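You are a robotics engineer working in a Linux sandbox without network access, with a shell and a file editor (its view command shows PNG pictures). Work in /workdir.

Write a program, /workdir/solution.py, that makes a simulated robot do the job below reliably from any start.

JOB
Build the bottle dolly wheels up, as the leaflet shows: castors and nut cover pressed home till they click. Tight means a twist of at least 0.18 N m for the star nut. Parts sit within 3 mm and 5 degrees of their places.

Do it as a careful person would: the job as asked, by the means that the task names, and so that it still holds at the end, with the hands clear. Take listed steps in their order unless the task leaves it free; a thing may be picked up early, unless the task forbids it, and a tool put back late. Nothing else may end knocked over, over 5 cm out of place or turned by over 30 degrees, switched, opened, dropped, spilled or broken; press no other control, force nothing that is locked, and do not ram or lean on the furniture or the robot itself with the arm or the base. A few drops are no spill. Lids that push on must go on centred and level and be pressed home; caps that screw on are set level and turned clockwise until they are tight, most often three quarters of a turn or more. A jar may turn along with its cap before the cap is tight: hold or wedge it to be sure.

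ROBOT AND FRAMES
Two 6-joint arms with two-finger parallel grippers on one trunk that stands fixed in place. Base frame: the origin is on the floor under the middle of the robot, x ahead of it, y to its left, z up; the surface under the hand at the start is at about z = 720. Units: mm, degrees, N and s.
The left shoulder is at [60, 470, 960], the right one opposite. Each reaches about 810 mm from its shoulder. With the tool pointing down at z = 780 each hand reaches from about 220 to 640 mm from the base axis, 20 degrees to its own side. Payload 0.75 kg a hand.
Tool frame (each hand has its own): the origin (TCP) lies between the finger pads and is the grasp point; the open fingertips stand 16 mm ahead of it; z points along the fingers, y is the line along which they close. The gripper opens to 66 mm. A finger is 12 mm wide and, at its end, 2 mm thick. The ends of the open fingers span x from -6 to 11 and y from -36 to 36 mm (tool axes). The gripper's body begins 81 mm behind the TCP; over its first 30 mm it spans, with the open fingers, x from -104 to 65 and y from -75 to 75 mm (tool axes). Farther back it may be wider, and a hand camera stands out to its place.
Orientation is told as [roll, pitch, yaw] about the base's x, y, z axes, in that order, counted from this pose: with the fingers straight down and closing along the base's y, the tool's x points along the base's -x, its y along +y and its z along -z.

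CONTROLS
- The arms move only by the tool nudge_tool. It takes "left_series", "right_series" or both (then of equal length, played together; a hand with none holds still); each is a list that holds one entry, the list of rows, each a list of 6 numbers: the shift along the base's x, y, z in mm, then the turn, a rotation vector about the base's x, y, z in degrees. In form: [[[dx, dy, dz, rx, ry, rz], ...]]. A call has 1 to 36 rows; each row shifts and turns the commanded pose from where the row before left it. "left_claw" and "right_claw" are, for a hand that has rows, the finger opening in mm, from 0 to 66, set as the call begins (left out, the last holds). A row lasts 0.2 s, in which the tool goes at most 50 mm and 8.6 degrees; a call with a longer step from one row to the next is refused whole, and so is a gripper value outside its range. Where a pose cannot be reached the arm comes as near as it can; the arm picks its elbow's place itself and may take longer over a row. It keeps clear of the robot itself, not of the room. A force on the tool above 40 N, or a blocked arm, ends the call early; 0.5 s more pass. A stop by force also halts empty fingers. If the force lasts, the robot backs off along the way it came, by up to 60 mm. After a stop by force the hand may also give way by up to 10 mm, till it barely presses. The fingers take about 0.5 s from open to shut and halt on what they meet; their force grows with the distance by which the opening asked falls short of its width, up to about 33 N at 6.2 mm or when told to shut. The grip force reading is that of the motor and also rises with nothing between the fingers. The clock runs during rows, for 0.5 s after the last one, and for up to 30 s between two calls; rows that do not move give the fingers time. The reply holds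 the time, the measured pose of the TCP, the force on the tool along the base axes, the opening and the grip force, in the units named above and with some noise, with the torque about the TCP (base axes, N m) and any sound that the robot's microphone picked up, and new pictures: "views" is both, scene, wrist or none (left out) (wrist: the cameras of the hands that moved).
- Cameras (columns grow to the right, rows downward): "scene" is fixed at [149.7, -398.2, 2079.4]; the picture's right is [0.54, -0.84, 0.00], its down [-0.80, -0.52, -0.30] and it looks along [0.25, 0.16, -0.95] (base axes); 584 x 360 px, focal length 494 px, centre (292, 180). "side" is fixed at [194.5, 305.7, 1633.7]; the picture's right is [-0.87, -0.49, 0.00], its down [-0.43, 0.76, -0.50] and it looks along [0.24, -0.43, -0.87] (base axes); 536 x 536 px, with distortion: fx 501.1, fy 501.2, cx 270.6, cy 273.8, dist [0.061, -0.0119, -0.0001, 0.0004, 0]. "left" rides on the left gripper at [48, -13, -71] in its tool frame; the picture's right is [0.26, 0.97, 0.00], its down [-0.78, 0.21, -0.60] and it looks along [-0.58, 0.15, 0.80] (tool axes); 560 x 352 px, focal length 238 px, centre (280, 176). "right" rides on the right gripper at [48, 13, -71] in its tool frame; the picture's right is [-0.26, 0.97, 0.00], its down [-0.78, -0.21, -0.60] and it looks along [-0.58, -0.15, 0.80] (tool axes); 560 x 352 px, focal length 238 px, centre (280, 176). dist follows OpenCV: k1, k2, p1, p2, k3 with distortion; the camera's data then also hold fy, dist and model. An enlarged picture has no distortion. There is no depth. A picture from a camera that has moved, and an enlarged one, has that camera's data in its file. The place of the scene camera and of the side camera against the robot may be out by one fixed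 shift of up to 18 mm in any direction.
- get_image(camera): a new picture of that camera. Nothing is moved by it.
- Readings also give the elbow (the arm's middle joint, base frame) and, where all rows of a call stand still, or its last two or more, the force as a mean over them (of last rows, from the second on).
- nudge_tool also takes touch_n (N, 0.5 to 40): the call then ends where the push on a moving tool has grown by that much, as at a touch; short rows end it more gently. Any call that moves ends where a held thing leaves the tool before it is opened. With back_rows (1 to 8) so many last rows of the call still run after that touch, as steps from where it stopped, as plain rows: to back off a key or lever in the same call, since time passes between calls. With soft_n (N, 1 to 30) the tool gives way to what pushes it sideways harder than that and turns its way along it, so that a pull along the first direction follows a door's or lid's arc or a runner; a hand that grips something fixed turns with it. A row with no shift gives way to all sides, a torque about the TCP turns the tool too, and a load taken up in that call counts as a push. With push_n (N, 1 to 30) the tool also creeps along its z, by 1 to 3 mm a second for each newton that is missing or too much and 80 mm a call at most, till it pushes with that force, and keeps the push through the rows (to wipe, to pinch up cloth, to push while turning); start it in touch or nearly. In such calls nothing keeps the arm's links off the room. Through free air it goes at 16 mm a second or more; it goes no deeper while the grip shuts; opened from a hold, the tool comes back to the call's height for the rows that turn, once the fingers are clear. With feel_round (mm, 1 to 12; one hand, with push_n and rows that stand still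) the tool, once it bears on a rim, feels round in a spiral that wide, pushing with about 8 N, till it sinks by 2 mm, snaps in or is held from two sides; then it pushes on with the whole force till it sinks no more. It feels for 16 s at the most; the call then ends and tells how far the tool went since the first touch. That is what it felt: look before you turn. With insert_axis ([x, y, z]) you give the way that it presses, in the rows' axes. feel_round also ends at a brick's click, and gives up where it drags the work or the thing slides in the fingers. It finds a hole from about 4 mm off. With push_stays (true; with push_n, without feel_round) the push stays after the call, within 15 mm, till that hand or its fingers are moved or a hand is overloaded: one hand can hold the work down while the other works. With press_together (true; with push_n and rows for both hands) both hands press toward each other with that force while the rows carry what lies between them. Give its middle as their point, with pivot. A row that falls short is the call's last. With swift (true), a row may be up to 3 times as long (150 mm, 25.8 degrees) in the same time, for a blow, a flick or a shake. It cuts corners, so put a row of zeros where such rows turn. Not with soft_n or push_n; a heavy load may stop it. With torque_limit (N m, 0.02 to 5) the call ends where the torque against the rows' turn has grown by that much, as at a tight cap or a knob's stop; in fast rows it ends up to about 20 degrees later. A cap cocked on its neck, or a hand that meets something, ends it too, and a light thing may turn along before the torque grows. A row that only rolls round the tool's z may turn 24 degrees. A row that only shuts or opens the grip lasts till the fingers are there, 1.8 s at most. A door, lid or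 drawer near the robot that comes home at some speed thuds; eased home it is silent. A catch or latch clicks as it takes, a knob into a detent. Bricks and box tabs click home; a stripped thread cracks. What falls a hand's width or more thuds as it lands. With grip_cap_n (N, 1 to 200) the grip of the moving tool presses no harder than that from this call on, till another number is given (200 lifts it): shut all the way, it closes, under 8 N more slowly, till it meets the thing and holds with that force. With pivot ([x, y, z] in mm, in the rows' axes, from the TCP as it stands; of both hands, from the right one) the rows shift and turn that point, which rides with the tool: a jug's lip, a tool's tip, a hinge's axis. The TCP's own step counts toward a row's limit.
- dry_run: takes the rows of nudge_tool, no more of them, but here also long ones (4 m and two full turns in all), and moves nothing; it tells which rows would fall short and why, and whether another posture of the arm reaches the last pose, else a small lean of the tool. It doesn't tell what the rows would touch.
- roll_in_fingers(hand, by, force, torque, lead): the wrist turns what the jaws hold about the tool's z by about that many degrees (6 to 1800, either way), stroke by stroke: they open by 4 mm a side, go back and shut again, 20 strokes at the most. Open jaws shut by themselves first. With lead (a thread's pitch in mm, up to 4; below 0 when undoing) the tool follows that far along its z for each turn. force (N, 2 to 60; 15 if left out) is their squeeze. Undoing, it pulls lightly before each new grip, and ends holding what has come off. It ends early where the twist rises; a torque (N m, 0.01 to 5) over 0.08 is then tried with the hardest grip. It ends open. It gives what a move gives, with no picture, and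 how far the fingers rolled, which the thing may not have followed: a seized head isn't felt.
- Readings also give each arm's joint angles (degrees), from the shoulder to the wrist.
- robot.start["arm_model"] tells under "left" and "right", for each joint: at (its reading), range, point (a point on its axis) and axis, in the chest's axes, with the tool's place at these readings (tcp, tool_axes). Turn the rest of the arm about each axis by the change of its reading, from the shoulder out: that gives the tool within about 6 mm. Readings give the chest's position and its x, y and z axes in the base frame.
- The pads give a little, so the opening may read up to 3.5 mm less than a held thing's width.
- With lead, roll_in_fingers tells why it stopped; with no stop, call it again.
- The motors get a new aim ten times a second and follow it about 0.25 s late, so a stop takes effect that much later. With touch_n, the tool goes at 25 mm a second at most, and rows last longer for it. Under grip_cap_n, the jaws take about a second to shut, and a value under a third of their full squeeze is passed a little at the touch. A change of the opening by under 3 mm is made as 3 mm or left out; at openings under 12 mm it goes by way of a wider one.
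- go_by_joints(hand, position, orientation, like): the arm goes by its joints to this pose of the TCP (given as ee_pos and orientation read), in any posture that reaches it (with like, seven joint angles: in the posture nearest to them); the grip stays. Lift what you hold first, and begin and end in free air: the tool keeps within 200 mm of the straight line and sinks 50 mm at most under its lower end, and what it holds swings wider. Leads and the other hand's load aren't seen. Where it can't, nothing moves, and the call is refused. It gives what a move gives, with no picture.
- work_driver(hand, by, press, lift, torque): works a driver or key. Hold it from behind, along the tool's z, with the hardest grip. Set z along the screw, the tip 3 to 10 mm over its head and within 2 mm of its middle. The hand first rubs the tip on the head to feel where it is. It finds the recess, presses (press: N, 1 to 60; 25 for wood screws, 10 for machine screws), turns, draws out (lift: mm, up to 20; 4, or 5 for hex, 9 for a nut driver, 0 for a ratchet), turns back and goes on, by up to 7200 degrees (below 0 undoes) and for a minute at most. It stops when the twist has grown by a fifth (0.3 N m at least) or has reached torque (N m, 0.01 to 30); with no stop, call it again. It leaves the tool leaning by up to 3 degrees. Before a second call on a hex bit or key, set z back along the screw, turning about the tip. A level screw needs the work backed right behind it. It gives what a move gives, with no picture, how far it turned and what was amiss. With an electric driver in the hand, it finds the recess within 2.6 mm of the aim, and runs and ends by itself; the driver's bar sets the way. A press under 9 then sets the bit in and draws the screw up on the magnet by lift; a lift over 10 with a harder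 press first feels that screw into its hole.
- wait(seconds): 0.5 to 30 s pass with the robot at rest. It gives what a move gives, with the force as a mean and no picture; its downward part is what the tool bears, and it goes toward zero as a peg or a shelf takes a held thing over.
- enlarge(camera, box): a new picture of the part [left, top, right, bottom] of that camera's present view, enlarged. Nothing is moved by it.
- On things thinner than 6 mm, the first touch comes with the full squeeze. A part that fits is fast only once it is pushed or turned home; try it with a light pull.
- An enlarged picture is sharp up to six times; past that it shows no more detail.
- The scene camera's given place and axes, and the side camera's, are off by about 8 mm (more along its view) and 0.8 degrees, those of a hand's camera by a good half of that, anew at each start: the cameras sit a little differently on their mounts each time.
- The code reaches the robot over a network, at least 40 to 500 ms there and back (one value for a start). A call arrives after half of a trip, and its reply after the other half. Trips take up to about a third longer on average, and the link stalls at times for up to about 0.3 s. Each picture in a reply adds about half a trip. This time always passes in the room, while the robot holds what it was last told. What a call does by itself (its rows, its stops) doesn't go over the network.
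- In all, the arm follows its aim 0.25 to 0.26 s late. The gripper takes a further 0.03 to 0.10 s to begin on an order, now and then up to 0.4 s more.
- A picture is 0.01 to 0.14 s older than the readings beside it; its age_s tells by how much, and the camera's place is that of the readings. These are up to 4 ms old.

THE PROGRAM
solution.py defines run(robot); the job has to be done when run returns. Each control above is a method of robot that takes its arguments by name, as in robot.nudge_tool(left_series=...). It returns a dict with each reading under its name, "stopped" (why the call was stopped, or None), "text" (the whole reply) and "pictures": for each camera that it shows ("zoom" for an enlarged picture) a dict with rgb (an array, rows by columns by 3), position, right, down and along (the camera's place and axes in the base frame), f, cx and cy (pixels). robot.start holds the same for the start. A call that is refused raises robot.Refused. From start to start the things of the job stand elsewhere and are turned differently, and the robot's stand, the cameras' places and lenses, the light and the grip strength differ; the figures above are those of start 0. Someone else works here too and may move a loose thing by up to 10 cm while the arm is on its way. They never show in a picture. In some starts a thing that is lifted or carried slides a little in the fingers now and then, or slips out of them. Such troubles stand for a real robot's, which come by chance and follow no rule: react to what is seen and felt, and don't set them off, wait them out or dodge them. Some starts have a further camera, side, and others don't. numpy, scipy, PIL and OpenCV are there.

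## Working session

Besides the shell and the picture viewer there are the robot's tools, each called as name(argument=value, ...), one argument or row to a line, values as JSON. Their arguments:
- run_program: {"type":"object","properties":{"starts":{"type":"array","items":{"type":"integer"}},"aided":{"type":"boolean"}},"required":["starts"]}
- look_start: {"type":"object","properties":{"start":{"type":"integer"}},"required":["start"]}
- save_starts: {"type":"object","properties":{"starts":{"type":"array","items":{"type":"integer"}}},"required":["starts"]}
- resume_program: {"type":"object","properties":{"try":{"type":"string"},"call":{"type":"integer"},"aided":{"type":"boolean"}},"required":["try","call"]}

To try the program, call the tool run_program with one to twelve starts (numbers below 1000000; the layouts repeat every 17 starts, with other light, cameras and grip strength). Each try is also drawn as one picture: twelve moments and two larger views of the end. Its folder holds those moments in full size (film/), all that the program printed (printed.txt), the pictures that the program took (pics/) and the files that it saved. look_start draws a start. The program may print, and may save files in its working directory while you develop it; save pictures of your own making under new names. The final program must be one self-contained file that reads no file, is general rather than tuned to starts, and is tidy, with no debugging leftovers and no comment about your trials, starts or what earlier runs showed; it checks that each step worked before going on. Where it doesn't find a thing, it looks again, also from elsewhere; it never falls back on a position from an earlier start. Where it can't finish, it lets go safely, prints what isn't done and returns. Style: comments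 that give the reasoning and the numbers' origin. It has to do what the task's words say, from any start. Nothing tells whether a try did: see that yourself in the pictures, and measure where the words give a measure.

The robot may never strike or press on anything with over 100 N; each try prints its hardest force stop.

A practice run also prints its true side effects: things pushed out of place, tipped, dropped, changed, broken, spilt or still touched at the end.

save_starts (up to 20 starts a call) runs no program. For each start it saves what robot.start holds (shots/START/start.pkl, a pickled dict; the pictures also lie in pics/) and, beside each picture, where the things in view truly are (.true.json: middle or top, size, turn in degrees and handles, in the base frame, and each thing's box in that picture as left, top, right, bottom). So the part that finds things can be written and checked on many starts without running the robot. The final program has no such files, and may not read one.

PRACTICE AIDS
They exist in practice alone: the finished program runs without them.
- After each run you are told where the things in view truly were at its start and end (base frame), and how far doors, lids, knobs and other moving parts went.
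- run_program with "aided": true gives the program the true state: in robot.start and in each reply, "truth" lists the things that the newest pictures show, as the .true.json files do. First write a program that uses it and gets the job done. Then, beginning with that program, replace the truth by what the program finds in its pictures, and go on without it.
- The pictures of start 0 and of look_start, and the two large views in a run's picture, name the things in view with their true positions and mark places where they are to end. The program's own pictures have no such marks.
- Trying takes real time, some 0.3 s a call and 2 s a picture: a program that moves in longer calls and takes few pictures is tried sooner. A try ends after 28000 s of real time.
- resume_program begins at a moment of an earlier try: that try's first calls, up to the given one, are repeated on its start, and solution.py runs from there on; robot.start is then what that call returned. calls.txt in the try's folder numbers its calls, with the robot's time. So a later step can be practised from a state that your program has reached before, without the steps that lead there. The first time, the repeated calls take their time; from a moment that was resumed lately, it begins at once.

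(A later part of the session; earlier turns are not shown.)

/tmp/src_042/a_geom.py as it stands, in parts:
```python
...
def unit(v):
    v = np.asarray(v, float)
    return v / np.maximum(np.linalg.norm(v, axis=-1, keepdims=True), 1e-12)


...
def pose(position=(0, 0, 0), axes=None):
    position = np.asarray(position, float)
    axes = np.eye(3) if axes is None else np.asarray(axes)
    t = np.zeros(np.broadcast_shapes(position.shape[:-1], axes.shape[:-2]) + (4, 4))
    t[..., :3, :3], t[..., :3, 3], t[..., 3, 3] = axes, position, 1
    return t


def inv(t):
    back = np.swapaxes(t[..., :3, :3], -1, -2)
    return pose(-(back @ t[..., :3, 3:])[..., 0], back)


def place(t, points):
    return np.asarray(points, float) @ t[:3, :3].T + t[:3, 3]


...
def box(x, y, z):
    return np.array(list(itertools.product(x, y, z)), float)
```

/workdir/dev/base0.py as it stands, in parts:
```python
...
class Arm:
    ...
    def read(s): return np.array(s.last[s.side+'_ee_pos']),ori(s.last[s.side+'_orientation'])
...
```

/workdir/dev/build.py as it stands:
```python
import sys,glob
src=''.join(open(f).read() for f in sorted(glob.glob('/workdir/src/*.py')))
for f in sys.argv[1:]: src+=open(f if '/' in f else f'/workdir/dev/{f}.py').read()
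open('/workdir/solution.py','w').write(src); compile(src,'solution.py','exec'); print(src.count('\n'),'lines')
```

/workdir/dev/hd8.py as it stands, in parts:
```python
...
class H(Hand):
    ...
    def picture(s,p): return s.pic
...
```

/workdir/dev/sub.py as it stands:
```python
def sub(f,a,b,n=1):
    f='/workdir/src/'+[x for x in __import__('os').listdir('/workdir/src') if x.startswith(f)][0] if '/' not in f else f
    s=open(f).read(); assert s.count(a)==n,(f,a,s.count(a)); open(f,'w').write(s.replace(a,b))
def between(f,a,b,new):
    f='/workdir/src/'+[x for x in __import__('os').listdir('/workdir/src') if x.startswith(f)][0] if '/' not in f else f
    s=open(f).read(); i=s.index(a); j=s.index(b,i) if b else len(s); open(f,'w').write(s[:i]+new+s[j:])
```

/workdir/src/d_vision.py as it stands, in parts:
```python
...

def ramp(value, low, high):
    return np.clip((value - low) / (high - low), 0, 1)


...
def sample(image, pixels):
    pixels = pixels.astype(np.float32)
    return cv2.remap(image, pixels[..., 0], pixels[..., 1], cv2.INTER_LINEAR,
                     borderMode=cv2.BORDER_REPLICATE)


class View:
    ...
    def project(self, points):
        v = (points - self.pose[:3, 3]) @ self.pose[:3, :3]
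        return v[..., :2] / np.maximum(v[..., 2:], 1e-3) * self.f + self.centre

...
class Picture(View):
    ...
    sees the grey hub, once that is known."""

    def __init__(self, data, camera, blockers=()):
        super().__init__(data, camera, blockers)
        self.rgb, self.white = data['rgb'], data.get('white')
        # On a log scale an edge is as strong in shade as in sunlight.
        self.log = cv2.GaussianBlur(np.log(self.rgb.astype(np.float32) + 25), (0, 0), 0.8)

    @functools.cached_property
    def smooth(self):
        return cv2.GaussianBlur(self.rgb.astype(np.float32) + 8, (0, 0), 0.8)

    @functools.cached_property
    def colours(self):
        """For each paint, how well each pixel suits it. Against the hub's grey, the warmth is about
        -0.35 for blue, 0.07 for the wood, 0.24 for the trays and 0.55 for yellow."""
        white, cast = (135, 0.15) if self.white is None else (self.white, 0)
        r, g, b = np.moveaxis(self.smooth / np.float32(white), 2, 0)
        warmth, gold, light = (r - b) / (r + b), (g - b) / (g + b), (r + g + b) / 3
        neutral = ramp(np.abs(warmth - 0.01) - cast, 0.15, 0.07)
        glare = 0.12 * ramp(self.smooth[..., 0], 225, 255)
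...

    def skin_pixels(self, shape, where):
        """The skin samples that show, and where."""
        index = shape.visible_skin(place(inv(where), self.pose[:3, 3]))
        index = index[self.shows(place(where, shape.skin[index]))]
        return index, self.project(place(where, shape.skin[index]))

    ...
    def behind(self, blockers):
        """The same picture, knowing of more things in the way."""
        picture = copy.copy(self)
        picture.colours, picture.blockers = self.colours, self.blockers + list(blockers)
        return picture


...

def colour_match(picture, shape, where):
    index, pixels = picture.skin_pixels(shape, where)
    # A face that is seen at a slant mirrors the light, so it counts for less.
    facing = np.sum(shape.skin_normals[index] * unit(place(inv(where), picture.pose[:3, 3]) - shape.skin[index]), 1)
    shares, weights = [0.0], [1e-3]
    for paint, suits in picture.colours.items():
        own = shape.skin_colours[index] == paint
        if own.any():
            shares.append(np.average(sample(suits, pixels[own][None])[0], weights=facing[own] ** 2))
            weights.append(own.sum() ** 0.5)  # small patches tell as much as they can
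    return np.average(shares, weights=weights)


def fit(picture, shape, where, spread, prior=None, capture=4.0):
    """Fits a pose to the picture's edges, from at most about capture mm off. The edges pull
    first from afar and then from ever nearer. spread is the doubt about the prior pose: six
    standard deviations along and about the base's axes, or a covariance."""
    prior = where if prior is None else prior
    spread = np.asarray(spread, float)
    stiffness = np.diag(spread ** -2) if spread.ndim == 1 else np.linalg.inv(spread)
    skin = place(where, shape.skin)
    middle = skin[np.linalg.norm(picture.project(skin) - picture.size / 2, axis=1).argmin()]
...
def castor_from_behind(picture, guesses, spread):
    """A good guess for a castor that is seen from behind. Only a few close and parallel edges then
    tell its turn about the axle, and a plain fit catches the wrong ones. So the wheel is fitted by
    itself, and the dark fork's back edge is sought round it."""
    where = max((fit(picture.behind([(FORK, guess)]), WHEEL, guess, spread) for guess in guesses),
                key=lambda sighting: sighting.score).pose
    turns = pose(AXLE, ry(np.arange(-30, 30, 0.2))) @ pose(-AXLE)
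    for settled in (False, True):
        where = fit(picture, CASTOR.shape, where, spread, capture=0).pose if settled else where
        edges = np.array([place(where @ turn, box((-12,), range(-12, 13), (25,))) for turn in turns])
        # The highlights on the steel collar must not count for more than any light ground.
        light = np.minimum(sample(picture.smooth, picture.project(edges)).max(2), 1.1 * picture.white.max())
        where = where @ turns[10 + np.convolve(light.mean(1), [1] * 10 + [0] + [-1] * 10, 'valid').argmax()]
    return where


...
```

```bash
cd /workdir && cat dev/sub.py && cat > /tmp/e.py <<'EOF'
exec(open('/workdir/dev/sub.py').read())
sub('d','''is fitted by
    itself, and the dark fork's back edge is sought round it."""''','''is fitted by
    itself, and the fork's back edge is sought round it. Glare may make the fork as light as the
    ground; but it looks even from side to side, and the steel collar beyond it does not."""''')
sub('d','''        edges = np.array([place(where @ turn, box((-12,), range(-12, 13), (25,))) for turn in turns])
        # The highlights on the steel collar must not count for more than any light ground.
        light = np.minimum(sample(picture.smooth, picture.project(edges)).max(2), 1.1 * picture.white.max())
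        where = where @ turns[10 + np.convolve(light.mean(1), [1] * 10 + [0] + [-1] * 10, 'valid').argmax()]
''','''        lines = np.array([place(where @ turn, box((-12,), range(-10, 11), (25.4,))) for turn in turns])
        uneven = np.log(2 + np.abs(np.diff(sample(picture.smooth, picture.project(lines)), axis=1)).mean((1, 2)))
        where = where @ turns[10 + np.convolve(uneven, [1] * 10 + [0] + [-1] * 10, 'valid').argmax()]
''')
EOF
python3 /tmp/e.py && python3 dev/build.py hooks; cat dev/hooks.py dev/off.py dev/fits.py dev/mockall.sh; ls runs | tail -30
```

```text
def sub(f,a,b,n=1):
    f='/workdir/src/'+[x for x in __import__('os').listdir('/workdir/src') if x.startswith(f)][0] if '/' not in f else f
    s=open(f).read(); assert s.count(a)==n,(f,a,s.count(a)); open(f,'w').write(s.replace(a,b))
def between(f,a,b,new):
    f='/workdir/src/'+[x for x in __import__('os').listdir('/workdir/src') if x.startswith(f)][0] if '/' not in f else f
    s=open(f).read(); i=s.index(a); j=s.index(b,i) if b else len(s); open(f,'w').write(s[:i]+new+s[j:])
2519 lines


# ======================= dev hooks =======================
import pickle,time,os,sys
np.set_printoptions(linewidth=200,suppress=True,precision=2)
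_LOG=open('dev.log','w'); _S=dict(n=0,t=0,pic=0,truth=None,keep=[])
def L(*a): print('[%d %.0f]'%(_S['n'],_S['t']),*a,file=_LOG,flush=True)
_print=print
def P(*a): _print(*a); L(*a)
class Spy:
    def __init__(s,robot): s._r=robot; s.start=robot.start; s.Refused=robot.Refused
    def __getattr__(s,name):
        f=getattr(s._r,name)
        def g(**kw):
            r=f(**kw); _S['n']+=1; _S['t']=r.get('t',_S['t']); _S['last']=r
            _S['z']=_S.get('z',0)+(name=='enlarge')
            for l in r.get('text','').split('\n'):
                if name not in('enlarge','get_image') and not l.startswith(('left','right','t:','chest')) and l.strip(): L('TEXT',l[:200])
            if name not in('enlarge','get_image'):
                side='left' if 'left_series' in kw or kw.get('hand')=='left' else 'right'
                extra={k:v for k,v in kw.items() if not k.endswith('series')}
                rows=np.array(kw.get(side+'_series',[[[0]*6]])[0])
                L('  ',name[:5],side[0],len(rows),rows.sum(0).round(1),extra or '','->',r.get(side+'_ee_pos'),'F',r.get(side+'_wrist_force'),'M',r.get(side+'_moment'),'w',r.get(side+'_grip_width'),r.get('stopped') or '')
            return r
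        return g
def draw(pic,shape,T,col=(255,0,0),im=None):
    if im is None: im=pic.rgb.copy()
    i=shape.visible_edges(place(inv(T),pic.pose[:3,3])); Q=place(T,shape.points[i])
    for u,ok in zip(pic.project(Q),pic.shows(Q)):
        if abs(u).max()<5000 and ok: cv2.circle(im,tuple(np.round(u*16).astype(int)),9,col,-1,cv2.LINE_AA,4)
    return im
def shot(pic,shape,s,tag):
    os.makedirs('fits',exist_ok=True); _S['pic']+=1
    im=draw(pic,shape,s.pose); txt='%d %s e%.2f w%.2f c%.2f s%.2f'%(_S['n'],tag,s.edges,s.weakest,s.colour,s.seen)
    cv2.putText(im,txt,(4,22),0,0.75,(0,0,0),4);cv2.putText(im,txt,(4,22),0,0.75,(255,255,0),2)
    cv2.imwrite('fits/%03d_%s.jpg'%(_S['pic'],tag.replace(' ','_')),im[...,::-1])
    L('fit#%d'%_S['pic'],tag,'e%.2f w%.2f c%.2f s%.2f'%(s.edges,s.weakest,s.colour,s.seen),place(s.pose,shape.centre).round(1),'yaw %.1f tilt %.1f'%(heading(s.pose[:3,0]),angle_between(s.pose[:3,2],UP)),'px/mm %.1f'%pic.scale(place(s.pose,shape.centre)))
KINDS={k.name:k for k in list(globals().values()) if isinstance(k,Kind)}
def _name(shape): return next((k.name.split()[-1] for k in KINDS.values() if k.shape is shape),'dolly')
_ex=Lookout.examine
def _examine(self,picture,shape,*a,**k):
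    s=_ex(self,picture,shape,*a,**k); shot(picture,shape,s,_name(shape)); return s
Lookout.examine=_examine
_pi=Picture.__init__
def _pinit(self,data,camera,blockers=()):
    _pi(self,data,camera,blockers); self.call=_S['n']
    with open('cams.pkl','ab') as f: pickle.dump((_S['n'],_S.get('z',0),camera,[(FINGERS.index(s),w) for s,w in blockers if s in FINGERS]),f)
Picture.__init__=_pinit
_ca=Calibration.add
def _cadd(self,*a):
    _ca(self,*a)
    if len(self.reads)>=9: L('cal',self.guess,'sd',np.sqrt(np.diag(self.covariance)),'misfit %.2f'%self.misfit)
Calibration.add=_cadd
class _Pk(pickle.Pickler):
    def persistent_id(s,o):
        if isinstance(o,Spy): return 'robot'
        if isinstance(o,Kind) and o.name in KINDS: return 'K'+o.name
        if isinstance(o,Shape): return next(('S'+k.name for k in KINDS.values() if k.shape is o),None)
        if isinstance(o,type) and o.__name__ in globals() and globals()[o.__name__] is o and o.__module__==Spy.__module__: return 'C'+o.__name__
def checkpoint(job,tag):
    with open('ck_%d.pkl'%_S['n'],'wb') as f: _Pk(f).dump((job,{k:_S[k] for k in('n','t','pic')}))
    L('CHECKPOINT',tag,_S['n'])
def restore(robot,path):
    class U(pickle.Unpickler):
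        def persistent_load(s,i): return robot if i=='robot' else KINDS[i[1:]] if i[0]=='K' else KINDS[i[1:]].shape if i[0]=='S' else globals()[i[1:]]
    job,st=U(open(path,'rb')).load(); _S.update(st)
    if not hasattr(job,'lens'): job.lens=dict(robot.start['pictures']['scene']) if 'scene' in robot.start.get('pictures',{}) else pickle.load(open('/workdir/shots/%s/start.pkl'%path.split('start')[1].split('/')[0],'rb'))['pictures']['scene']
    for t in job.things+job.members: t.__dict__.setdefault('failed',[]); t.__dict__.setdefault('stray',False)
    for s in job.seats: s.__dict__.setdefault('give',0.7*(s.kind is ARM))
    for h in(job.left,job.right):
        h.calibrated=True
        if h.side+'_ee_pos' in robot.start: h.take(robot.start)
    return job
def truth(robot):
    return robot.get_image(camera='scene').get('truth') or []
_tk=Builder.track
def _track(self,hand,seat):
    global fit
    f=fit
    got=[]
    def g(view,shape,*a,**k):
        s=f(view,shape,*a,**k); got.append((view,shape,s)); return s
    fit=g
    try: r=_tk(self,hand,seat)
    finally: fit=f
    for k,(view,shape,s) in enumerate(got):
        if s is r or k==len(got)-1 and shape is not got[0][1]: shot(view,shape,s,'t_'+_name(shape)+('%d'%len(got) if len(got)>2 and s is r else ''))
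    if hand.load and hand.load.kind is seat.kind: L('mis',self.misfit(hand.load,seat))
    return r
Builder.track=_track
def tr(robot,*names):
    for t in truth(robot):
        if any(n in t['name'] for n in names): L('TRUE',*[v for k,v in t.items() if k not in('box','size')])
_se=Builder.seated
def _seated(self,thing,seat):
    r=_se(self,thing,seat); L('SEATED',thing.kind.name,r,offset(thing.pose,self.target(seat,thing.pose),thing.shape.centre)); return r
Builder.seated=_seated
_en=Builder.enter
def _enter(self,hand,seat,target,aside):
    l=self.lift; got=[]
    def lf(*a): got.append(self.misfit(hand.load,seat)); l(*a)
    self.lift=lf
    try: r=_en(self,hand,seat,target,aside)
    finally: del self.lift
    L('ENTER',seat.kind.name,aside,r,got[0] if got else self.misfit(hand.load,seat)); return r
Builder.enter=_enter
_si=Setback.__init__
def _sinit(self,*a): _si(self,*a); L('SETBACK',*a)
Setback.__init__=_sinit
def trace(cls,*names):
    for n in names:
        def w(f,n=n):
            def g(self,*a,**k):
                L('>',n,*[x.side if isinstance(x,Hand) else x.name if isinstance(x,Kind) else x.kind.name for x in a if isinstance(x,(Hand,Thing,Seat,Kind))]); r=f(self,*a,**k)
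                if isinstance(r,(bool,np.bool_)): L('<',n,r)
                return r
            return g
        setattr(cls,n,w(getattr(cls,n)))
trace(Job,'grasp','take_aim','slide','let_go','put_down','confirm','find_again','swing_dolly','bring_nearer','hand_over','bear_on','move','drag','search','withdraw')
_st=Hand.line_up
def _settle(self,tool,way,d,point=(0,0,0),*a,**k):
    r=_st(self,tool,way,d,point,*a,**k); L('lined up',offset(tool,self.tool,np.array(point,float)),'step',r); return r
Hand.line_up=_settle
_sh=Hand.shift
def _shift(self,*a,**k):
    t=self.tool; r=_sh(self,*a,**k); L('shifted',offset(self.tool,t,np.zeros(3))); return r
Hand.shift=_shift
_pe=Job.persist
def _persist(self,f,*a):
    t0=time.time(); c0=time.process_time(); n=_S['n']; _pe(self,f,*a)
    if _S['n']>n:
        name=f.__name__+' '+' '.join(x.side if isinstance(x,Hand) else x.name if isinstance(x,Kind) else str(x)[:3] for x in a)
        L('STEP',name,'%.0fs cpu %.0fs'%(time.time()-t0,time.process_time()-c0)); checkpoint(self,name)
Job.persist=_persist
def step(b,f,*a): b.persist(f,*a)
_run=run
def guarded(f,*a):
    import traceback
    try: return f(*a)
    except Exception as e:
        L('CRASH',traceback.format_exc()); _print('CRASH',repr(e)[:200],traceback.format_exc().strip().split('\n')[-3][:150])
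def run(robot): guarded(_run,Spy(robot)); L('END cpu %.0f'%time.process_time())
import os,sys,glob,json
_cwd=os.getcwd(); os.chdir('/tmp')
exec(''.join(open(f).read() for f in sorted(glob.glob('/workdir/src/*.py')))+open('/workdir/dev/hooks.py').read())
os.chdir(_cwd)
def rundir(r): return sorted(glob.glob('/workdir/runs/%s*'%r))[-1]
def zoomdata(r,n):
    d=json.load(open(rundir(r)+'/pics/%03d_zoom.json'%n)); d['rgb']=cv2.imread(rundir(r)+'/pics/%03d_zoom.png'%n)[...,::-1].copy(); return d
def loadck(r,n):
    class U(pickle.Unpickler):
        def persistent_load(s,i): return None if i=='robot' else KINDS[i[1:]] if i[0]=='K' else KINDS[i[1:]].shape if i[0]=='S' else globals()[i[1:]]
    return U(open(rundir(r)+'/ck_%d.pkl'%n,'rb')).load()[0]
def sheet(ims,cols,fn='/workdir/view/a.png',sc=1):
    if sc!=1: ims=[cv2.resize(i,None,fx=sc,fy=sc,interpolation=cv2.INTER_AREA if sc<1 else cv2.INTER_CUBIC) for i in ims]
    H=max(i.shape[0] for i in ims); W=max(i.shape[1] for i in ims)
    M=np.zeros(((len(ims)+cols-1)//cols*H,cols*W,3),np.uint8)
    for k,im in enumerate(ims): M[k//cols*H:k//cols*H+im.shape[0],k%cols*W:k%cols*W+im.shape[1]]=im
    cv2.imwrite(fn,M[...,::-1])
def cams(r):
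    out={}
    with open(rundir(r)+'/cams.pkl','rb') as f:
        while True:
            try: n,z,c,fi=pickle.load(f); out[n]=(z,c,fi)
            except EOFError: return out
def pic_of(r,n):
    C=cams(r); z,c,fi=C[n]; z-=min(v[0] for v in C.values())-1; F=sorted(glob.glob(rundir(r)+'/pics/*_zoom.json'),key=lambda f:int(os.path.basename(f).split('_')[0]))
    f=F[len(F)-len(C)+z-1]
    return Picture(zoomdata(r,int(os.path.basename(f).split('_')[0])),c,[(FINGERS[k],w) for k,w in fi])
def wire(pic,shape,T,im,col=(0,255,0)):
    for u in pic.project(place(T,shape.points[shape.visible_edges(place(inv(T),pic.pose[:3,3]))])):
        if abs(u).max()<5000: cv2.circle(im,tuple(np.round(u*16).astype(int)),12,col,-1,cv2.LINE_AA,4)
    return im
import sys,glob,cv2,numpy as np
run=sorted(glob.glob('/workdir/runs/%s*'%sys.argv[1]))[-1]; F=sorted(glob.glob(run+'/fits/*.jpg'))
want=eval(sys.argv[2]) if len(sys.argv)>2 else None
F=[f for f in F if want is None or (want in f if isinstance(want,str) else int(f.split('/')[-1].split('_')[0]) in want)]
cols=int(sys.argv[3]) if len(sys.argv)>3 else 6; W=min(1700//cols,840); H=W*352//560
M=np.zeros(((len(F)+cols-1)//cols*H,cols*W,3),np.uint8)
for k,f in enumerate(F): M[k//cols*H:k//cols*H+H,k%cols*W:k%cols*W+W]=cv2.resize(cv2.imread(f),(W,H),interpolation=cv2.INTER_AREA if W<560 else cv2.INTER_CUBIC)
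cv2.imwrite('/workdir/view/a.png',M); print(run,len(F))
#!/bin/bash
cd /workdir; echo ${@:-0 1 2 3 4 5 6 7 8 9 10 11 12 13 14 15 16} | tr ' ' '\n' | OMP_NUM_THREADS=1 OPENBLAS_NUM_THREADS=1 xargs -P2 -n1 python3 dev/mock.py 2>&1 | sort -n
046_start79
046_start81
046_start83
046_start84
047_start68
047_start73
047_start79
047_start84
047_start86
047_start88
047_start89
047_start94
047_start95
047_start97
047_start98
047_start99
048_start68
048_start73
048_start79
048_start84
048_start89
048_start94
048_start97
048_start99
049_start68
049_start81
049_start84
049_start87
049_start90
049_start94
```

```bash
cd /workdir && cat > /tmp/e.py <<'EOF'
exec(open('/workdir/dev/sub.py').read())
between('d','''    @functools.cached_property
    def colours(self):''','''    def skin_pixels''','''    def paints(self, rgb, lighting=1.0):
        """For each paint, how well these colours suit it. Against the hub's grey, the warmth is about
        -0.35 for blue, 0.07 for the wood, 0.24 for the trays and 0.55 for yellow."""
        white, cast = (135, 0.15) if self.white is None else (self.white, 0)
        r, g, b = np.moveaxis(rgb / np.float32(white * lighting), -1, 0)
        warmth, gold, light = (r - b) / (r + b), (g - b) / (g + b), (r + g + b) / 3
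        neutral = ramp(np.abs(warmth - 0.01) - cast, 0.15, 0.07)
        glare = 0.12 * ramp(rgb[..., 0], 225, 255)
        return {'yellow': ramp(gold + glare, 0.18, 0.28) * ramp(r, 0.45, 0.7),
                'blue': ramp(warmth, -0.06, -0.16),
                'brown': ramp(warmth, 0.12, 0.18) * ramp(gold, 0.27, 0.21),
                'wood': ramp(warmth, 0.0, 0.04) * ramp(warmth, 0.18, 0.12) * ramp(light, 0.3, 0.5),
                'dark': ramp(light, 0.9, 0.62) * ramp(np.abs(warmth), 0.22, 0.13),
                'tyre': neutral * ramp(light, 0.3, 0.5) * ramp(light, 1.5, 1.2),
                'grey': neutral * ramp(light, 0.4, 0.65)}

''')
sub('d','''        picture.colours, picture.blockers = self.colours, self.blockers + list(blockers)
''','''        picture.blockers = self.blockers + list(blockers)
''')
sub('d','''    @functools.cached_property
    def smooth(self):
        return cv2.GaussianBlur(self.rgb.astype(np.float32) + 8, (0, 0), 0.8)

''','''    @functools.cached_property
    def colours(self):
        return self.paints(self.smooth)

''')
sub('d','''        # On a log scale an edge''','''        self.smooth = cv2.GaussianBlur(self.rgb.astype(np.float32) + 8, (0, 0), 0.8)
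        # On a log scale an edge''')
between('d','def colour_match','def fit(','''def colour_match(picture, shape, where):
    """How well a shape's paints suit the picture. It may lie in the sun and the hub in shade, or the
    other way round; but a match that needs such an excuse counts for less."""
    index, pixels = picture.skin_pixels(shape, where)
    if len(index) == 0:
        return 0.0
    # A face that is seen at a slant mirrors the light, so it counts for less.
    facing = np.sum(shape.skin_normals[index] * unit(place(inv(where), picture.pose[:3, 3]) - shape.skin[index]), 1)
    rgb, matches = sample(picture.smooth, pixels[None])[0], []
    for lighting, trust in ((1.0, 1.0), (SUNLIGHT, 0.7), (1 / SUNLIGHT, 0.7)):
        shares, weights = [0.0], [1e-3]
        for paint, suits in picture.paints(rgb, lighting).items():
            own = shape.skin_colours[index] == paint
            if own.any():
                shares.append(np.average(suits[own], weights=facing[own] ** 2))
                weights.append(own.sum() ** 0.5)  # small patches tell as much as they can
        matches.append(trust * np.average(shares, weights=weights))
    return max(matches)


''')
sub('d','''def ramp(value''','''SUNLIGHT = np.array([1.9, 1.75, 1.6])  # red, green and blue in a patch of sun, against the shade


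def ramp(value''')
EOF
python3 /tmp/e.py && sed -n 1,12p src/d_vision.py && python3 dev/build.py hooks && grep -n "SETBACK\|CRASH\|STEP" runs/048_start73/dev.log runs/049_start90/dev.log runs/048_start89/dev.log | head -40; cat dev/x_cast.py
```

```text
# ---------------------------------------------------------------------------------------------
# Vision: parts are found by matching their models' edges and colours to a picture.
# ---------------------------------------------------------------------------------------------

SUNLIGHT = np.array([1.9, 1.75, 1.6])  # red, green and blue in a patch of sun, against the shade


def ramp(value, low, high):
    return np.clip((value - low) / (high - low), 0, 1)

2529 lines
runs/048_start73/dev.log:28:[30 63] STEP calibrate right 73s cpu 7s
runs/048_start73/dev.log:51:[49 63] STEP take_stock  55s cpu 13s
runs/048_start73/dev.log:81:[70 119] STEP site_hub  75s cpu 1s
runs/048_start73/dev.log:106:[96 170] STEP calibrate left 68s cpu 5s
runs/048_start73/dev.log:114:[102 170] STEP g arm 5 [(n 10s cpu 2s
runs/048_start73/dev.log:151:[138 233] SETBACK the right hand was stopped: stopped in row 4 (right hand): the force on the tool passed its limit at 40 N (the readings are from after the stop); the commanded pose is now the measured one
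runs/048_start73/dev.log:186:[165 276] SETBACK the right hand was stopped: stopped in row 8 (right hand): the force on the tool passed its limit at 40 N (the readings are from after the stop); the commanded pose is now the measured one
runs/048_start73/dev.log:198:[168 281] SETBACK the right hand was stopped: stopped in row 5 (right hand): the force on the tool passed its limit at 41 N (the readings are from after the stop); the commanded pose is now the measured one
runs/048_start73/dev.log:247:[201 335] STEP a  399s cpu 7s
runs/048_start73/dev.log:302:[225 386] STEP c  120s cpu 3s
runs/049_start90/dev.log:25:[27 62] STEP calibrate right 76s cpu 5s
runs/049_start90/dev.log:55:[50 62] STEP take_stock  57s cpu 17s
runs/049_start90/dev.log:83:[69 126] STEP site_hub  45s cpu 1s
runs/049_start90/dev.log:108:[95 180] STEP calibrate left 65s cpu 5s
runs/049_start90/dev.log:116:[101 180] STEP g arm 5 [(n 10s cpu 2s
runs/049_start90/dev.log:171:[160 290] STEP c  186s cpu 4s
runs/048_start89/dev.log:26:[28 58] STEP calibrate right 59s cpu 5s
runs/048_start89/dev.log:50:[52 69] STEP take_stock  53s cpu 12s
runs/048_start89/dev.log:79:[73 113] STEP site_hub  77s cpu 1s
runs/048_start89/dev.log:104:[99 168] STEP calibrate left 72s cpu 5s
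runs/048_start89/dev.log:112:[105 168] STEP g arm 5 [(n 10s cpu 2s
runs/048_start89/dev.log:151:[145 232] STEP a  133s cpu 2s
runs/048_start89/dev.log:192:[171 283] SETBACK the fingers did not get round the castor
runs/048_start89/dev.log:211:[179 296] SETBACK lost track of the castor
runs/048_start89/dev.log:272:[220 389] SETBACK the fingers did not get round the castor
runs/048_start89/dev.log:321:[253 458] STEP c  483s cpu 42s

def _tour(b,h,spots,name):
    out=[]; hold0=h.hold.copy(); k=0
    for yaw in list(range(0,360,20)):
        for spot in spots[k%len(spots):]+spots:
            T=pose(spot,rz(yaw))@inv(hold0)
            if np.isfinite(h.strain(T)) and b.room(h,h.joints(T))>5:
                out.append((h.joints(T)[5],h.joints(T))); break
        k+=1
    D=[]
    for _,q in sorted(out,key=lambda o:o[0]):
        try: b.go(h,q,1)
        except Lost: break
        except Setback: continue
        data=enlarged(h.robot,h.side,h.lens,h.tool@h.mount,h.load.surround(6))
        h.read(camera_pose(data)@inv(h.given_mount))
        D.append(dict(data=data,cam=h.tool@h.mount,fi=[w for _,w in h.fingers()],tool=h.tool,hold=hold0,meant=h.meant,side=h.side))
    pickle.dump(D,open('/workdir/data/%s_%s.pkl'%(os.getcwd().split('start')[-1],name),'wb'))
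    P(name,len(D))
def _collect(robot):
    b=Job(robot); b.persist(b.calibrate,b.right); b.persist(b.take_stock); b.persist(b.site_hub)
    b.persist(b.calibrate,b.left); b.persist(b.search,ARM,5,[(*b.all(TRAY)[0].centre[:2],140)])
    r,l=b.right,b.left; hub=b.dolly.pose[:3,3]
    up=[c for c in b.all(CASTOR) if c.tilt<5]; ly=[c for c in b.all(CASTOR) if c.tilt>45]
    def a():
        if not r.load:
            b.park(l); b.grasp(r,up,BY_EARS)
            r.follow(r.straight(shifted(r.tool,40*UP),8),pace=10,rest=1)
        _tour(b,r,[hub+[0,-110,35],hub+[-30,-30,62],hub+[40,-130,35]],'r'); b.withdraw(r)
    def c():
        if not l.load:
            if not r.load:
                b.park(l); b.grasp(r,ly or [x for x in b.all(CASTOR) if x.tilt>45],BY_STEM); b.lift(r)
            b.hand_over(r,BY_EARS,pose(hub+[0,137,10],rz(110)))
        arms=sorted(b.all(ARM),key=lambda t:abs(t.centre[0]-400))[:2]
        _tour(b,l,[place(t.pose,(s,0,DECK+11)) for t in arms for s in (45,-20)],'l')
    try: b.persist(c)
    except (Setback,IndexError) as e: P('c',e)
def run(robot): guarded(_collect,Spy(robot))
```

```bash
cd /workdir && cat dev/lg.sh; W=170 dev/lg.sh 048_start73 102 205 'TEXT' | head -130
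```

```text
#!/bin/bash
# lg.sh RUNPREFIX FROM TO [exclude-regex]
d=$(ls -d /workdir/runs/$1* | tail -1)
awk -F'[][ ]' -v a=${2:-0} -v b=${3:-99999} '$2>=a && $2<=b' $d/dev.log | sed 's/  */ /g; s/ px\/mm.*//; s/^\[\([0-9]*\) [0-9]*\]/\1/; s/nudge \(. [0-9]*\) \[[^]]*\]/\1/' | grep -Ev "${4:-shifted|t_hub|^[0-9]* . 7 }" | cut -c1-${W:-130}
102 fit#48 arm e0.73 w0.42 c0.95 s0.90 [340.6 171.7 735.1] yaw -73.6 tilt 2.6
102 STEP g arm 5 [(n 10s cpu 2s
102 CHECKPOINT g arm 5 [(n 102
102 > grasp right
103 r 12 {'right_claw': 66.0} -> [430.9, -398.7, 844.7] F [-3.8, 0.1, 0.7] M [-0.06, 0.02, 0.09] w 65.9 
104 fit#49 castor e0.75 w0.73 c0.90 s1.00 [ 426.1 -369.6 764.3] yaw -8.5 tilt 0.4
105 fit#50 tray e0.70 w0.68 c0.98 s0.27 [ 391.8 -301.1 731.2] yaw -8.2 tilt 0.0
105 fit#51 castor e0.71 w0.70 c0.92 s0.84 [ 519.1 -348.6 764.4] yaw 144.0 tilt 2.9
106 r 11 {'right_claw': 48.0} -> [419.5, -368.6, 828.1] F [1.5, -0.1, 1.0] M [0.0, 0.07, -0.07] w 48.1 
107 fit#52 castor e0.70 w0.67 c0.93 s0.97 [ 425.8 -370.1 764.7] yaw -8.5 tilt 1.1
108 r 8 -> [417.8, -368.6, 820.9] F [0.3, 0.7, 1.3] M [0.04, 0.08, -0.02] w 48.1 
108 lined up [ 2.66 -0.11 -48.44 0.05 -0.22 0.12] step [ 1.42 -0.19 -48.48]
109 r 8 -> [419.7, -368.3, 772.2] F [-0.2, 0.0, 2.7] M [0.0, 0.1, 0.03] w 48.1 
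109 shifted [ 1.99 -0.04 -48.85 -0.09 -0.03 0.01]
110 r 1 {'right_claw': 0.0} -> [419.5, -368.8, 771.7] F [-1.2, -0.5, 3.7] M [0.07, 0.05, 0.0] w 27.0 
111 r 8 -> [420.4, -369.0, 810.7] F [-0.3, -0.1, -3.6] M [0.02, -0.02, -0.03] w 27.0 
112 r 32 -> [404.8, -90.1, 825.5] F [1.2, -0.3, 1.5] M [-0.09, 0.02, -0.01] w 27.0 
114 r 6 -> [437.7, -170.5, 798.7] F [4.4, 3.2, -1.9] M [-0.04, 0.07, 0.03] w 27.0 
116 r 5 -> [476.9, -188.0, 799.6] F [-4.9, -3.4, 0.3] M [-0.02, -0.04, 0.05] w 27.0 
118 r 5 -> [406.1, -85.6, 822.8] F [-3.5, -4.8, -0.2] M [0.05, -0.08, 0.09] w 27.0 
120 r 6 -> [439.4, -167.5, 797.3] F [4.2, 3.3, -2.5] M [-0.01, 0.06, 0.05] w 27.0 
122 r 5 -> [480.4, -186.6, 799.2] F [-4.9, -3.1, 1.1] M [0.05, -0.01, 0.05] w 27.0 
124 r 5 -> [411.2, -86.6, 825.7] F [-3.2, -2.5, -0.6] M [0.01, -0.05, 0.06] w 27.0 
126 r 6 -> [442.5, -171.3, 797.0] F [4.7, 4.7, -3.5] M [-0.05, 0.06, 0.02] w 27.0 
128 r 5 -> [483.3, -190.8, 799.0] F [-3.8, -2.5, 1.0] M [0.07, -0.04, 0.04] w 27.0 
130 r 5 -> [408.4, -90.8, 822.2] F [0.7, 0.5, -4.5] M [0.02, -0.03, 0.03] w 27.0 
132 r 6 -> [438.6, -173.6, 795.6] F [4.2, 3.5, -3.0] M [-0.01, 0.05, 0.04] w 27.0 
134 r 6 -> [478.0, -193.4, 799.4] F [-3.6, -4.1, 0.5] M [-0.03, 0.0, 0.05] w 27.0 
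135 r 12
135 > withdraw right
135 > put_down right
136 r 9 -> [415.9, -370.7, 799.7] F [0.0, 0.1, 1.5] M [0.01, 0.0, -0.04] w 26.6 
137 r 8 -> [415.9, -371.4, 788.4] F [-9.6, -2.9, 28.3] M [-0.06, 0.76, -0.05] w 27.0 
137 lined up [ 1.12 0.42 -19.67 0.5 -0.48 -0.01] step [ 0.32 0.09 -19.69]
138 r 8 -> [417.1, -370.4, 782.7] F [3.3, 1.5, -3.9] M [0.08, -0.1, -0.02] w 27.0 stopped in row 4 (right hand): the force on the tool passed its limit at 40 N (the readi
138 shifted [ 1.22 0.95 -5.72 0.09 -0.21 0.09]
138 SETBACK the right hand was stopped: stopped in row 4 (right hand): the force on the tool passed its limit at 40 N (the readings are from after the stop); the commande
139 r 36 -> [420.5, -105.2, 903.9] F [-4.8, -5.8, -1.5] M [0.09, -0.03, -0.06] w 27.0 
140 r 5 -> [409.9, -91.6, 835.8] F [-0.2, 0.5, 2.3] M [-0.07, 0.01, -0.01] w 27.0 
142 r 5 -> [444.0, -167.2, 804.7] F [5.3, 3.9, -2.6] M [-0.03, 0.06, 0.06] w 26.6 
144 r 5 -> [480.0, -184.0, 804.8] F [-4.5, -3.1, 0.8] M [0.04, -0.02, 0.04] w 26.6 
146 r 5 -> [410.9, -77.2, 833.8] F [-4.5, -4.6, 0.2] M [0.03, -0.02, 0.06] w 26.6 
148 r 6 -> [443.1, -162.3, 794.3] F [5.0, 4.3, -2.3] M [-0.06, 0.05, 0.09] w 26.6 
150 r 5 -> [481.6, -182.5, 794.1] F [-4.7, -3.5, 1.0] M [0.03, -0.07, 0.11] w 26.6 
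152 r 6 -> [411.5, -81.5, 818.8] F [-4.6, -4.9, 0.3] M [0.04, -0.07, 0.03] w 26.6 
154 r 6 -> [443.1, -168.5, 788.3] F [6.0, 3.7, -3.3] M [-0.1, 0.04, 0.07] w 26.6 
156 r 6 -> [484.5, -189.2, 794.0] F [-4.6, -3.4, 0.6] M [-0.09, 0.06, 0.06] w 26.6 
158 r 6 -> [409.5, -87.4, 818.5] F [-3.5, -2.9, -0.4] M [0.05, 0.01, 0.06] w 26.6 
160 r 6 -> [440.4, -170.8, 793.0] F [2.7, 2.4, -3.1] M [0.05, -0.03, 0.02] w 26.6 
162 r 6 -> [477.8, -187.2, 796.7] F [-5.7, -3.2, 1.6] M [0.0, 0.03, 0.01] w 26.6 
163 r 12
163 > withdraw right
163 > put_down right
164 r 9 -> [414.8, -369.9, 798.4] F [-0.4, 0.4, 1.0] M [0.02, 0.02, -0.05] w 26.6 
165 r 8 -> [418.1, -371.2, 790.9] F [-0.6, 0.1, 4.5] M [0.1, 0.03, 0.01] w 27.0 stopped in row 8 (right hand): the force on the tool passed its limit at 40 N (the reading
165 SETBACK the right hand was stopped: stopped in row 8 (right hand): the force on the tool passed its limit at 40 N (the readings are from after the stop); the commande
165 > withdraw right
165 > put_down right
166 r 1 -> [418.6, -371.9, 805.4] F [3.3, 0.1, -2.8] M [0.03, -0.04, -0.01] w 27.0 
167 r 8 -> [419.1, -370.5, 790.6] F [-10.1, -2.9, 23.3] M [-0.03, 0.52, 0.0] w 27.0 
167 lined up [ -2.14 -0.43 -21.87 -0.27 0.64 0.01] step [ 0.36 0.1 -21.83]
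168 r 9 -> [420.0, -370.4, 791.0] F [-0.8, 0.8, 5.7] M [0.06, 0.05, 0.03] w 27.0 stopped in row 5 (right hand): the force on the tool passed its limit at 41 N (the readin
168 shifted [ 0.91 0.08 0.4 0.09 -0.3 -0. ]
168 SETBACK the right hand was stopped: stopped in row 5 (right hand): the force on the tool passed its limit at 41 N (the readings are from after the stop); the commande
169 r 36 -> [419.3, -105.9, 898.0] F [-4.3, -5.6, -1.4] M [-0.01, -0.06, -0.05] w 27.0 
170 r 5 -> [410.5, -90.3, 829.5] F [-0.5, 0.3, 1.3] M [-0.02, 0.08, -0.03] w 27.0 
172 r 5 -> [439.7, -169.5, 799.8] F [4.0, 4.9, -2.1] M [-0.06, -0.02, 0.04] w 27.0 
174 r 5 -> [482.2, -183.6, 803.6] F [-4.8, -3.1, 0.4] M [0.04, -0.01, 0.02] w 27.0 
176 r 5 -> [412.7, -79.5, 833.4] F [-2.6, -3.1, -0.7] M [0.03, -0.06, 0.04] w 27.0 
178 r 5 -> [444.4, -161.5, 798.1] F [5.4, 4.5, -2.2] M [0.0, 0.04, 0.0] w 27.0 
180 r 5 -> [483.0, -183.5, 795.6] F [-5.1, -3.4, 1.3] M [0.04, 0.03, 0.05] w 27.0 
182 r 5 -> [416.0, -79.9, 826.0] F [-1.5, -2.9, -1.6] M [0.07, -0.03, 0.08] w 27.0 
184 r 6 -> [444.3, -166.7, 787.4] F [5.3, 4.0, -2.5] M [-0.07, 0.07, 0.07] w 27.0 
186 r 6 -> [483.9, -189.0, 794.4] F [-4.7, -3.0, 1.0] M [-0.1, 0.07, 0.06] w 27.0 
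188 r 6 -> [412.3, -88.1, 822.1] F [-3.3, -3.3, -0.2] M [-0.05, 0.04, 0.05] w 27.0 
190 r 6 -> [441.0, -171.1, 790.8] F [4.4, 3.8, -2.5] M [0.04, -0.05, 0.06] w 27.0 
192 r 6 -> [479.8, -189.1, 795.0] F [-4.5, -3.5, 0.3] M [-0.02, 0.04, 0.02] w 27.0 
193 r 12
193 > withdraw right
193 > put_down right
194 r 9 -> [415.4, -369.8, 798.4] F [0.3, 0.4, 1.5] M [0.03, 0.03, 0.0] w 27.0 
195 r 8 -> [418.7, -371.2, 774.7] F [-0.3, -1.9, 5.9] M [-0.11, 0.12, 0.0] w 27.0 
196 r 8 -> [415.3, -369.8, 776.5] F [-1.2, -0.9, 1.5] M [0.01, 0.07, 0.03] w 27.0 
196 lined up [ 1.67 -1.1 -7.74 0.13 -0.26 -0.2 ] step [ 0.13 0.04 -7.76]
197 r 4 -> [416.4, -369.5, 774.4] F [-6.7, -2.2, 17.2] M [-0.27, 0.27, 0.01] w 27.0 
197 shifted [ 1.1 0.27 -2.11 -0.01 -0.2 0.1 ]
197 > let_go right
198 r 3 -> [416.5, -369.2, 774.7] F [-2.7, -2.1, 3.9] M [-0.07, -0.03, 0.0] w 27.0 
199 r 1 {'right_claw': 43.0} -> [416.6, -369.2, 774.8] F [0.1, -0.4, -0.3] M [0.01, 0.03, 0.01] w 42.9 
200 r 6 -> [418.4, -367.8, 818.0] F [0.8, -0.5, -4.1] M [-0.05, -0.06, 0.01] w 42.9 
201 r 11 -> [262.2, -634.2, 1059.9] F [3.1, -1.0, 1.6] M [-0.03, -0.05, -0.04] w 42.9 
201 STEP a 399s cpu 7s
201 CHECKPOINT a 201
201 > grasp right
202 r 18 {'right_claw': 66.0} -> [582.0, -301.4, 826.6] F [-6.4, -1.5, 0.8] M [-0.03, -0.06, 0.02] w 65.9 
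203 fit#53 castor e0.72 w0.69 c0.95 s1.00 [ 590. -285.4 736.3] yaw -84.9 tilt 90.4
204 fit#54 tray e0.61 w0.58 c0.77 s0.29 [ 388.7 -297.3 733.6] yaw -9.4 tilt 0.0
204 fit#55 castor e0.52 w0.50 c0.74 s0.70 [ 508.2 -287.1 765. ] yaw -5.9 tilt 0.3
205 r 17 {'right_claw': 28.0} -> [558.7, -287.0, 801.2] F [0.0, 0.1, 1.6] M [-0.02, 0.06, -0.02] w 27.8 
```

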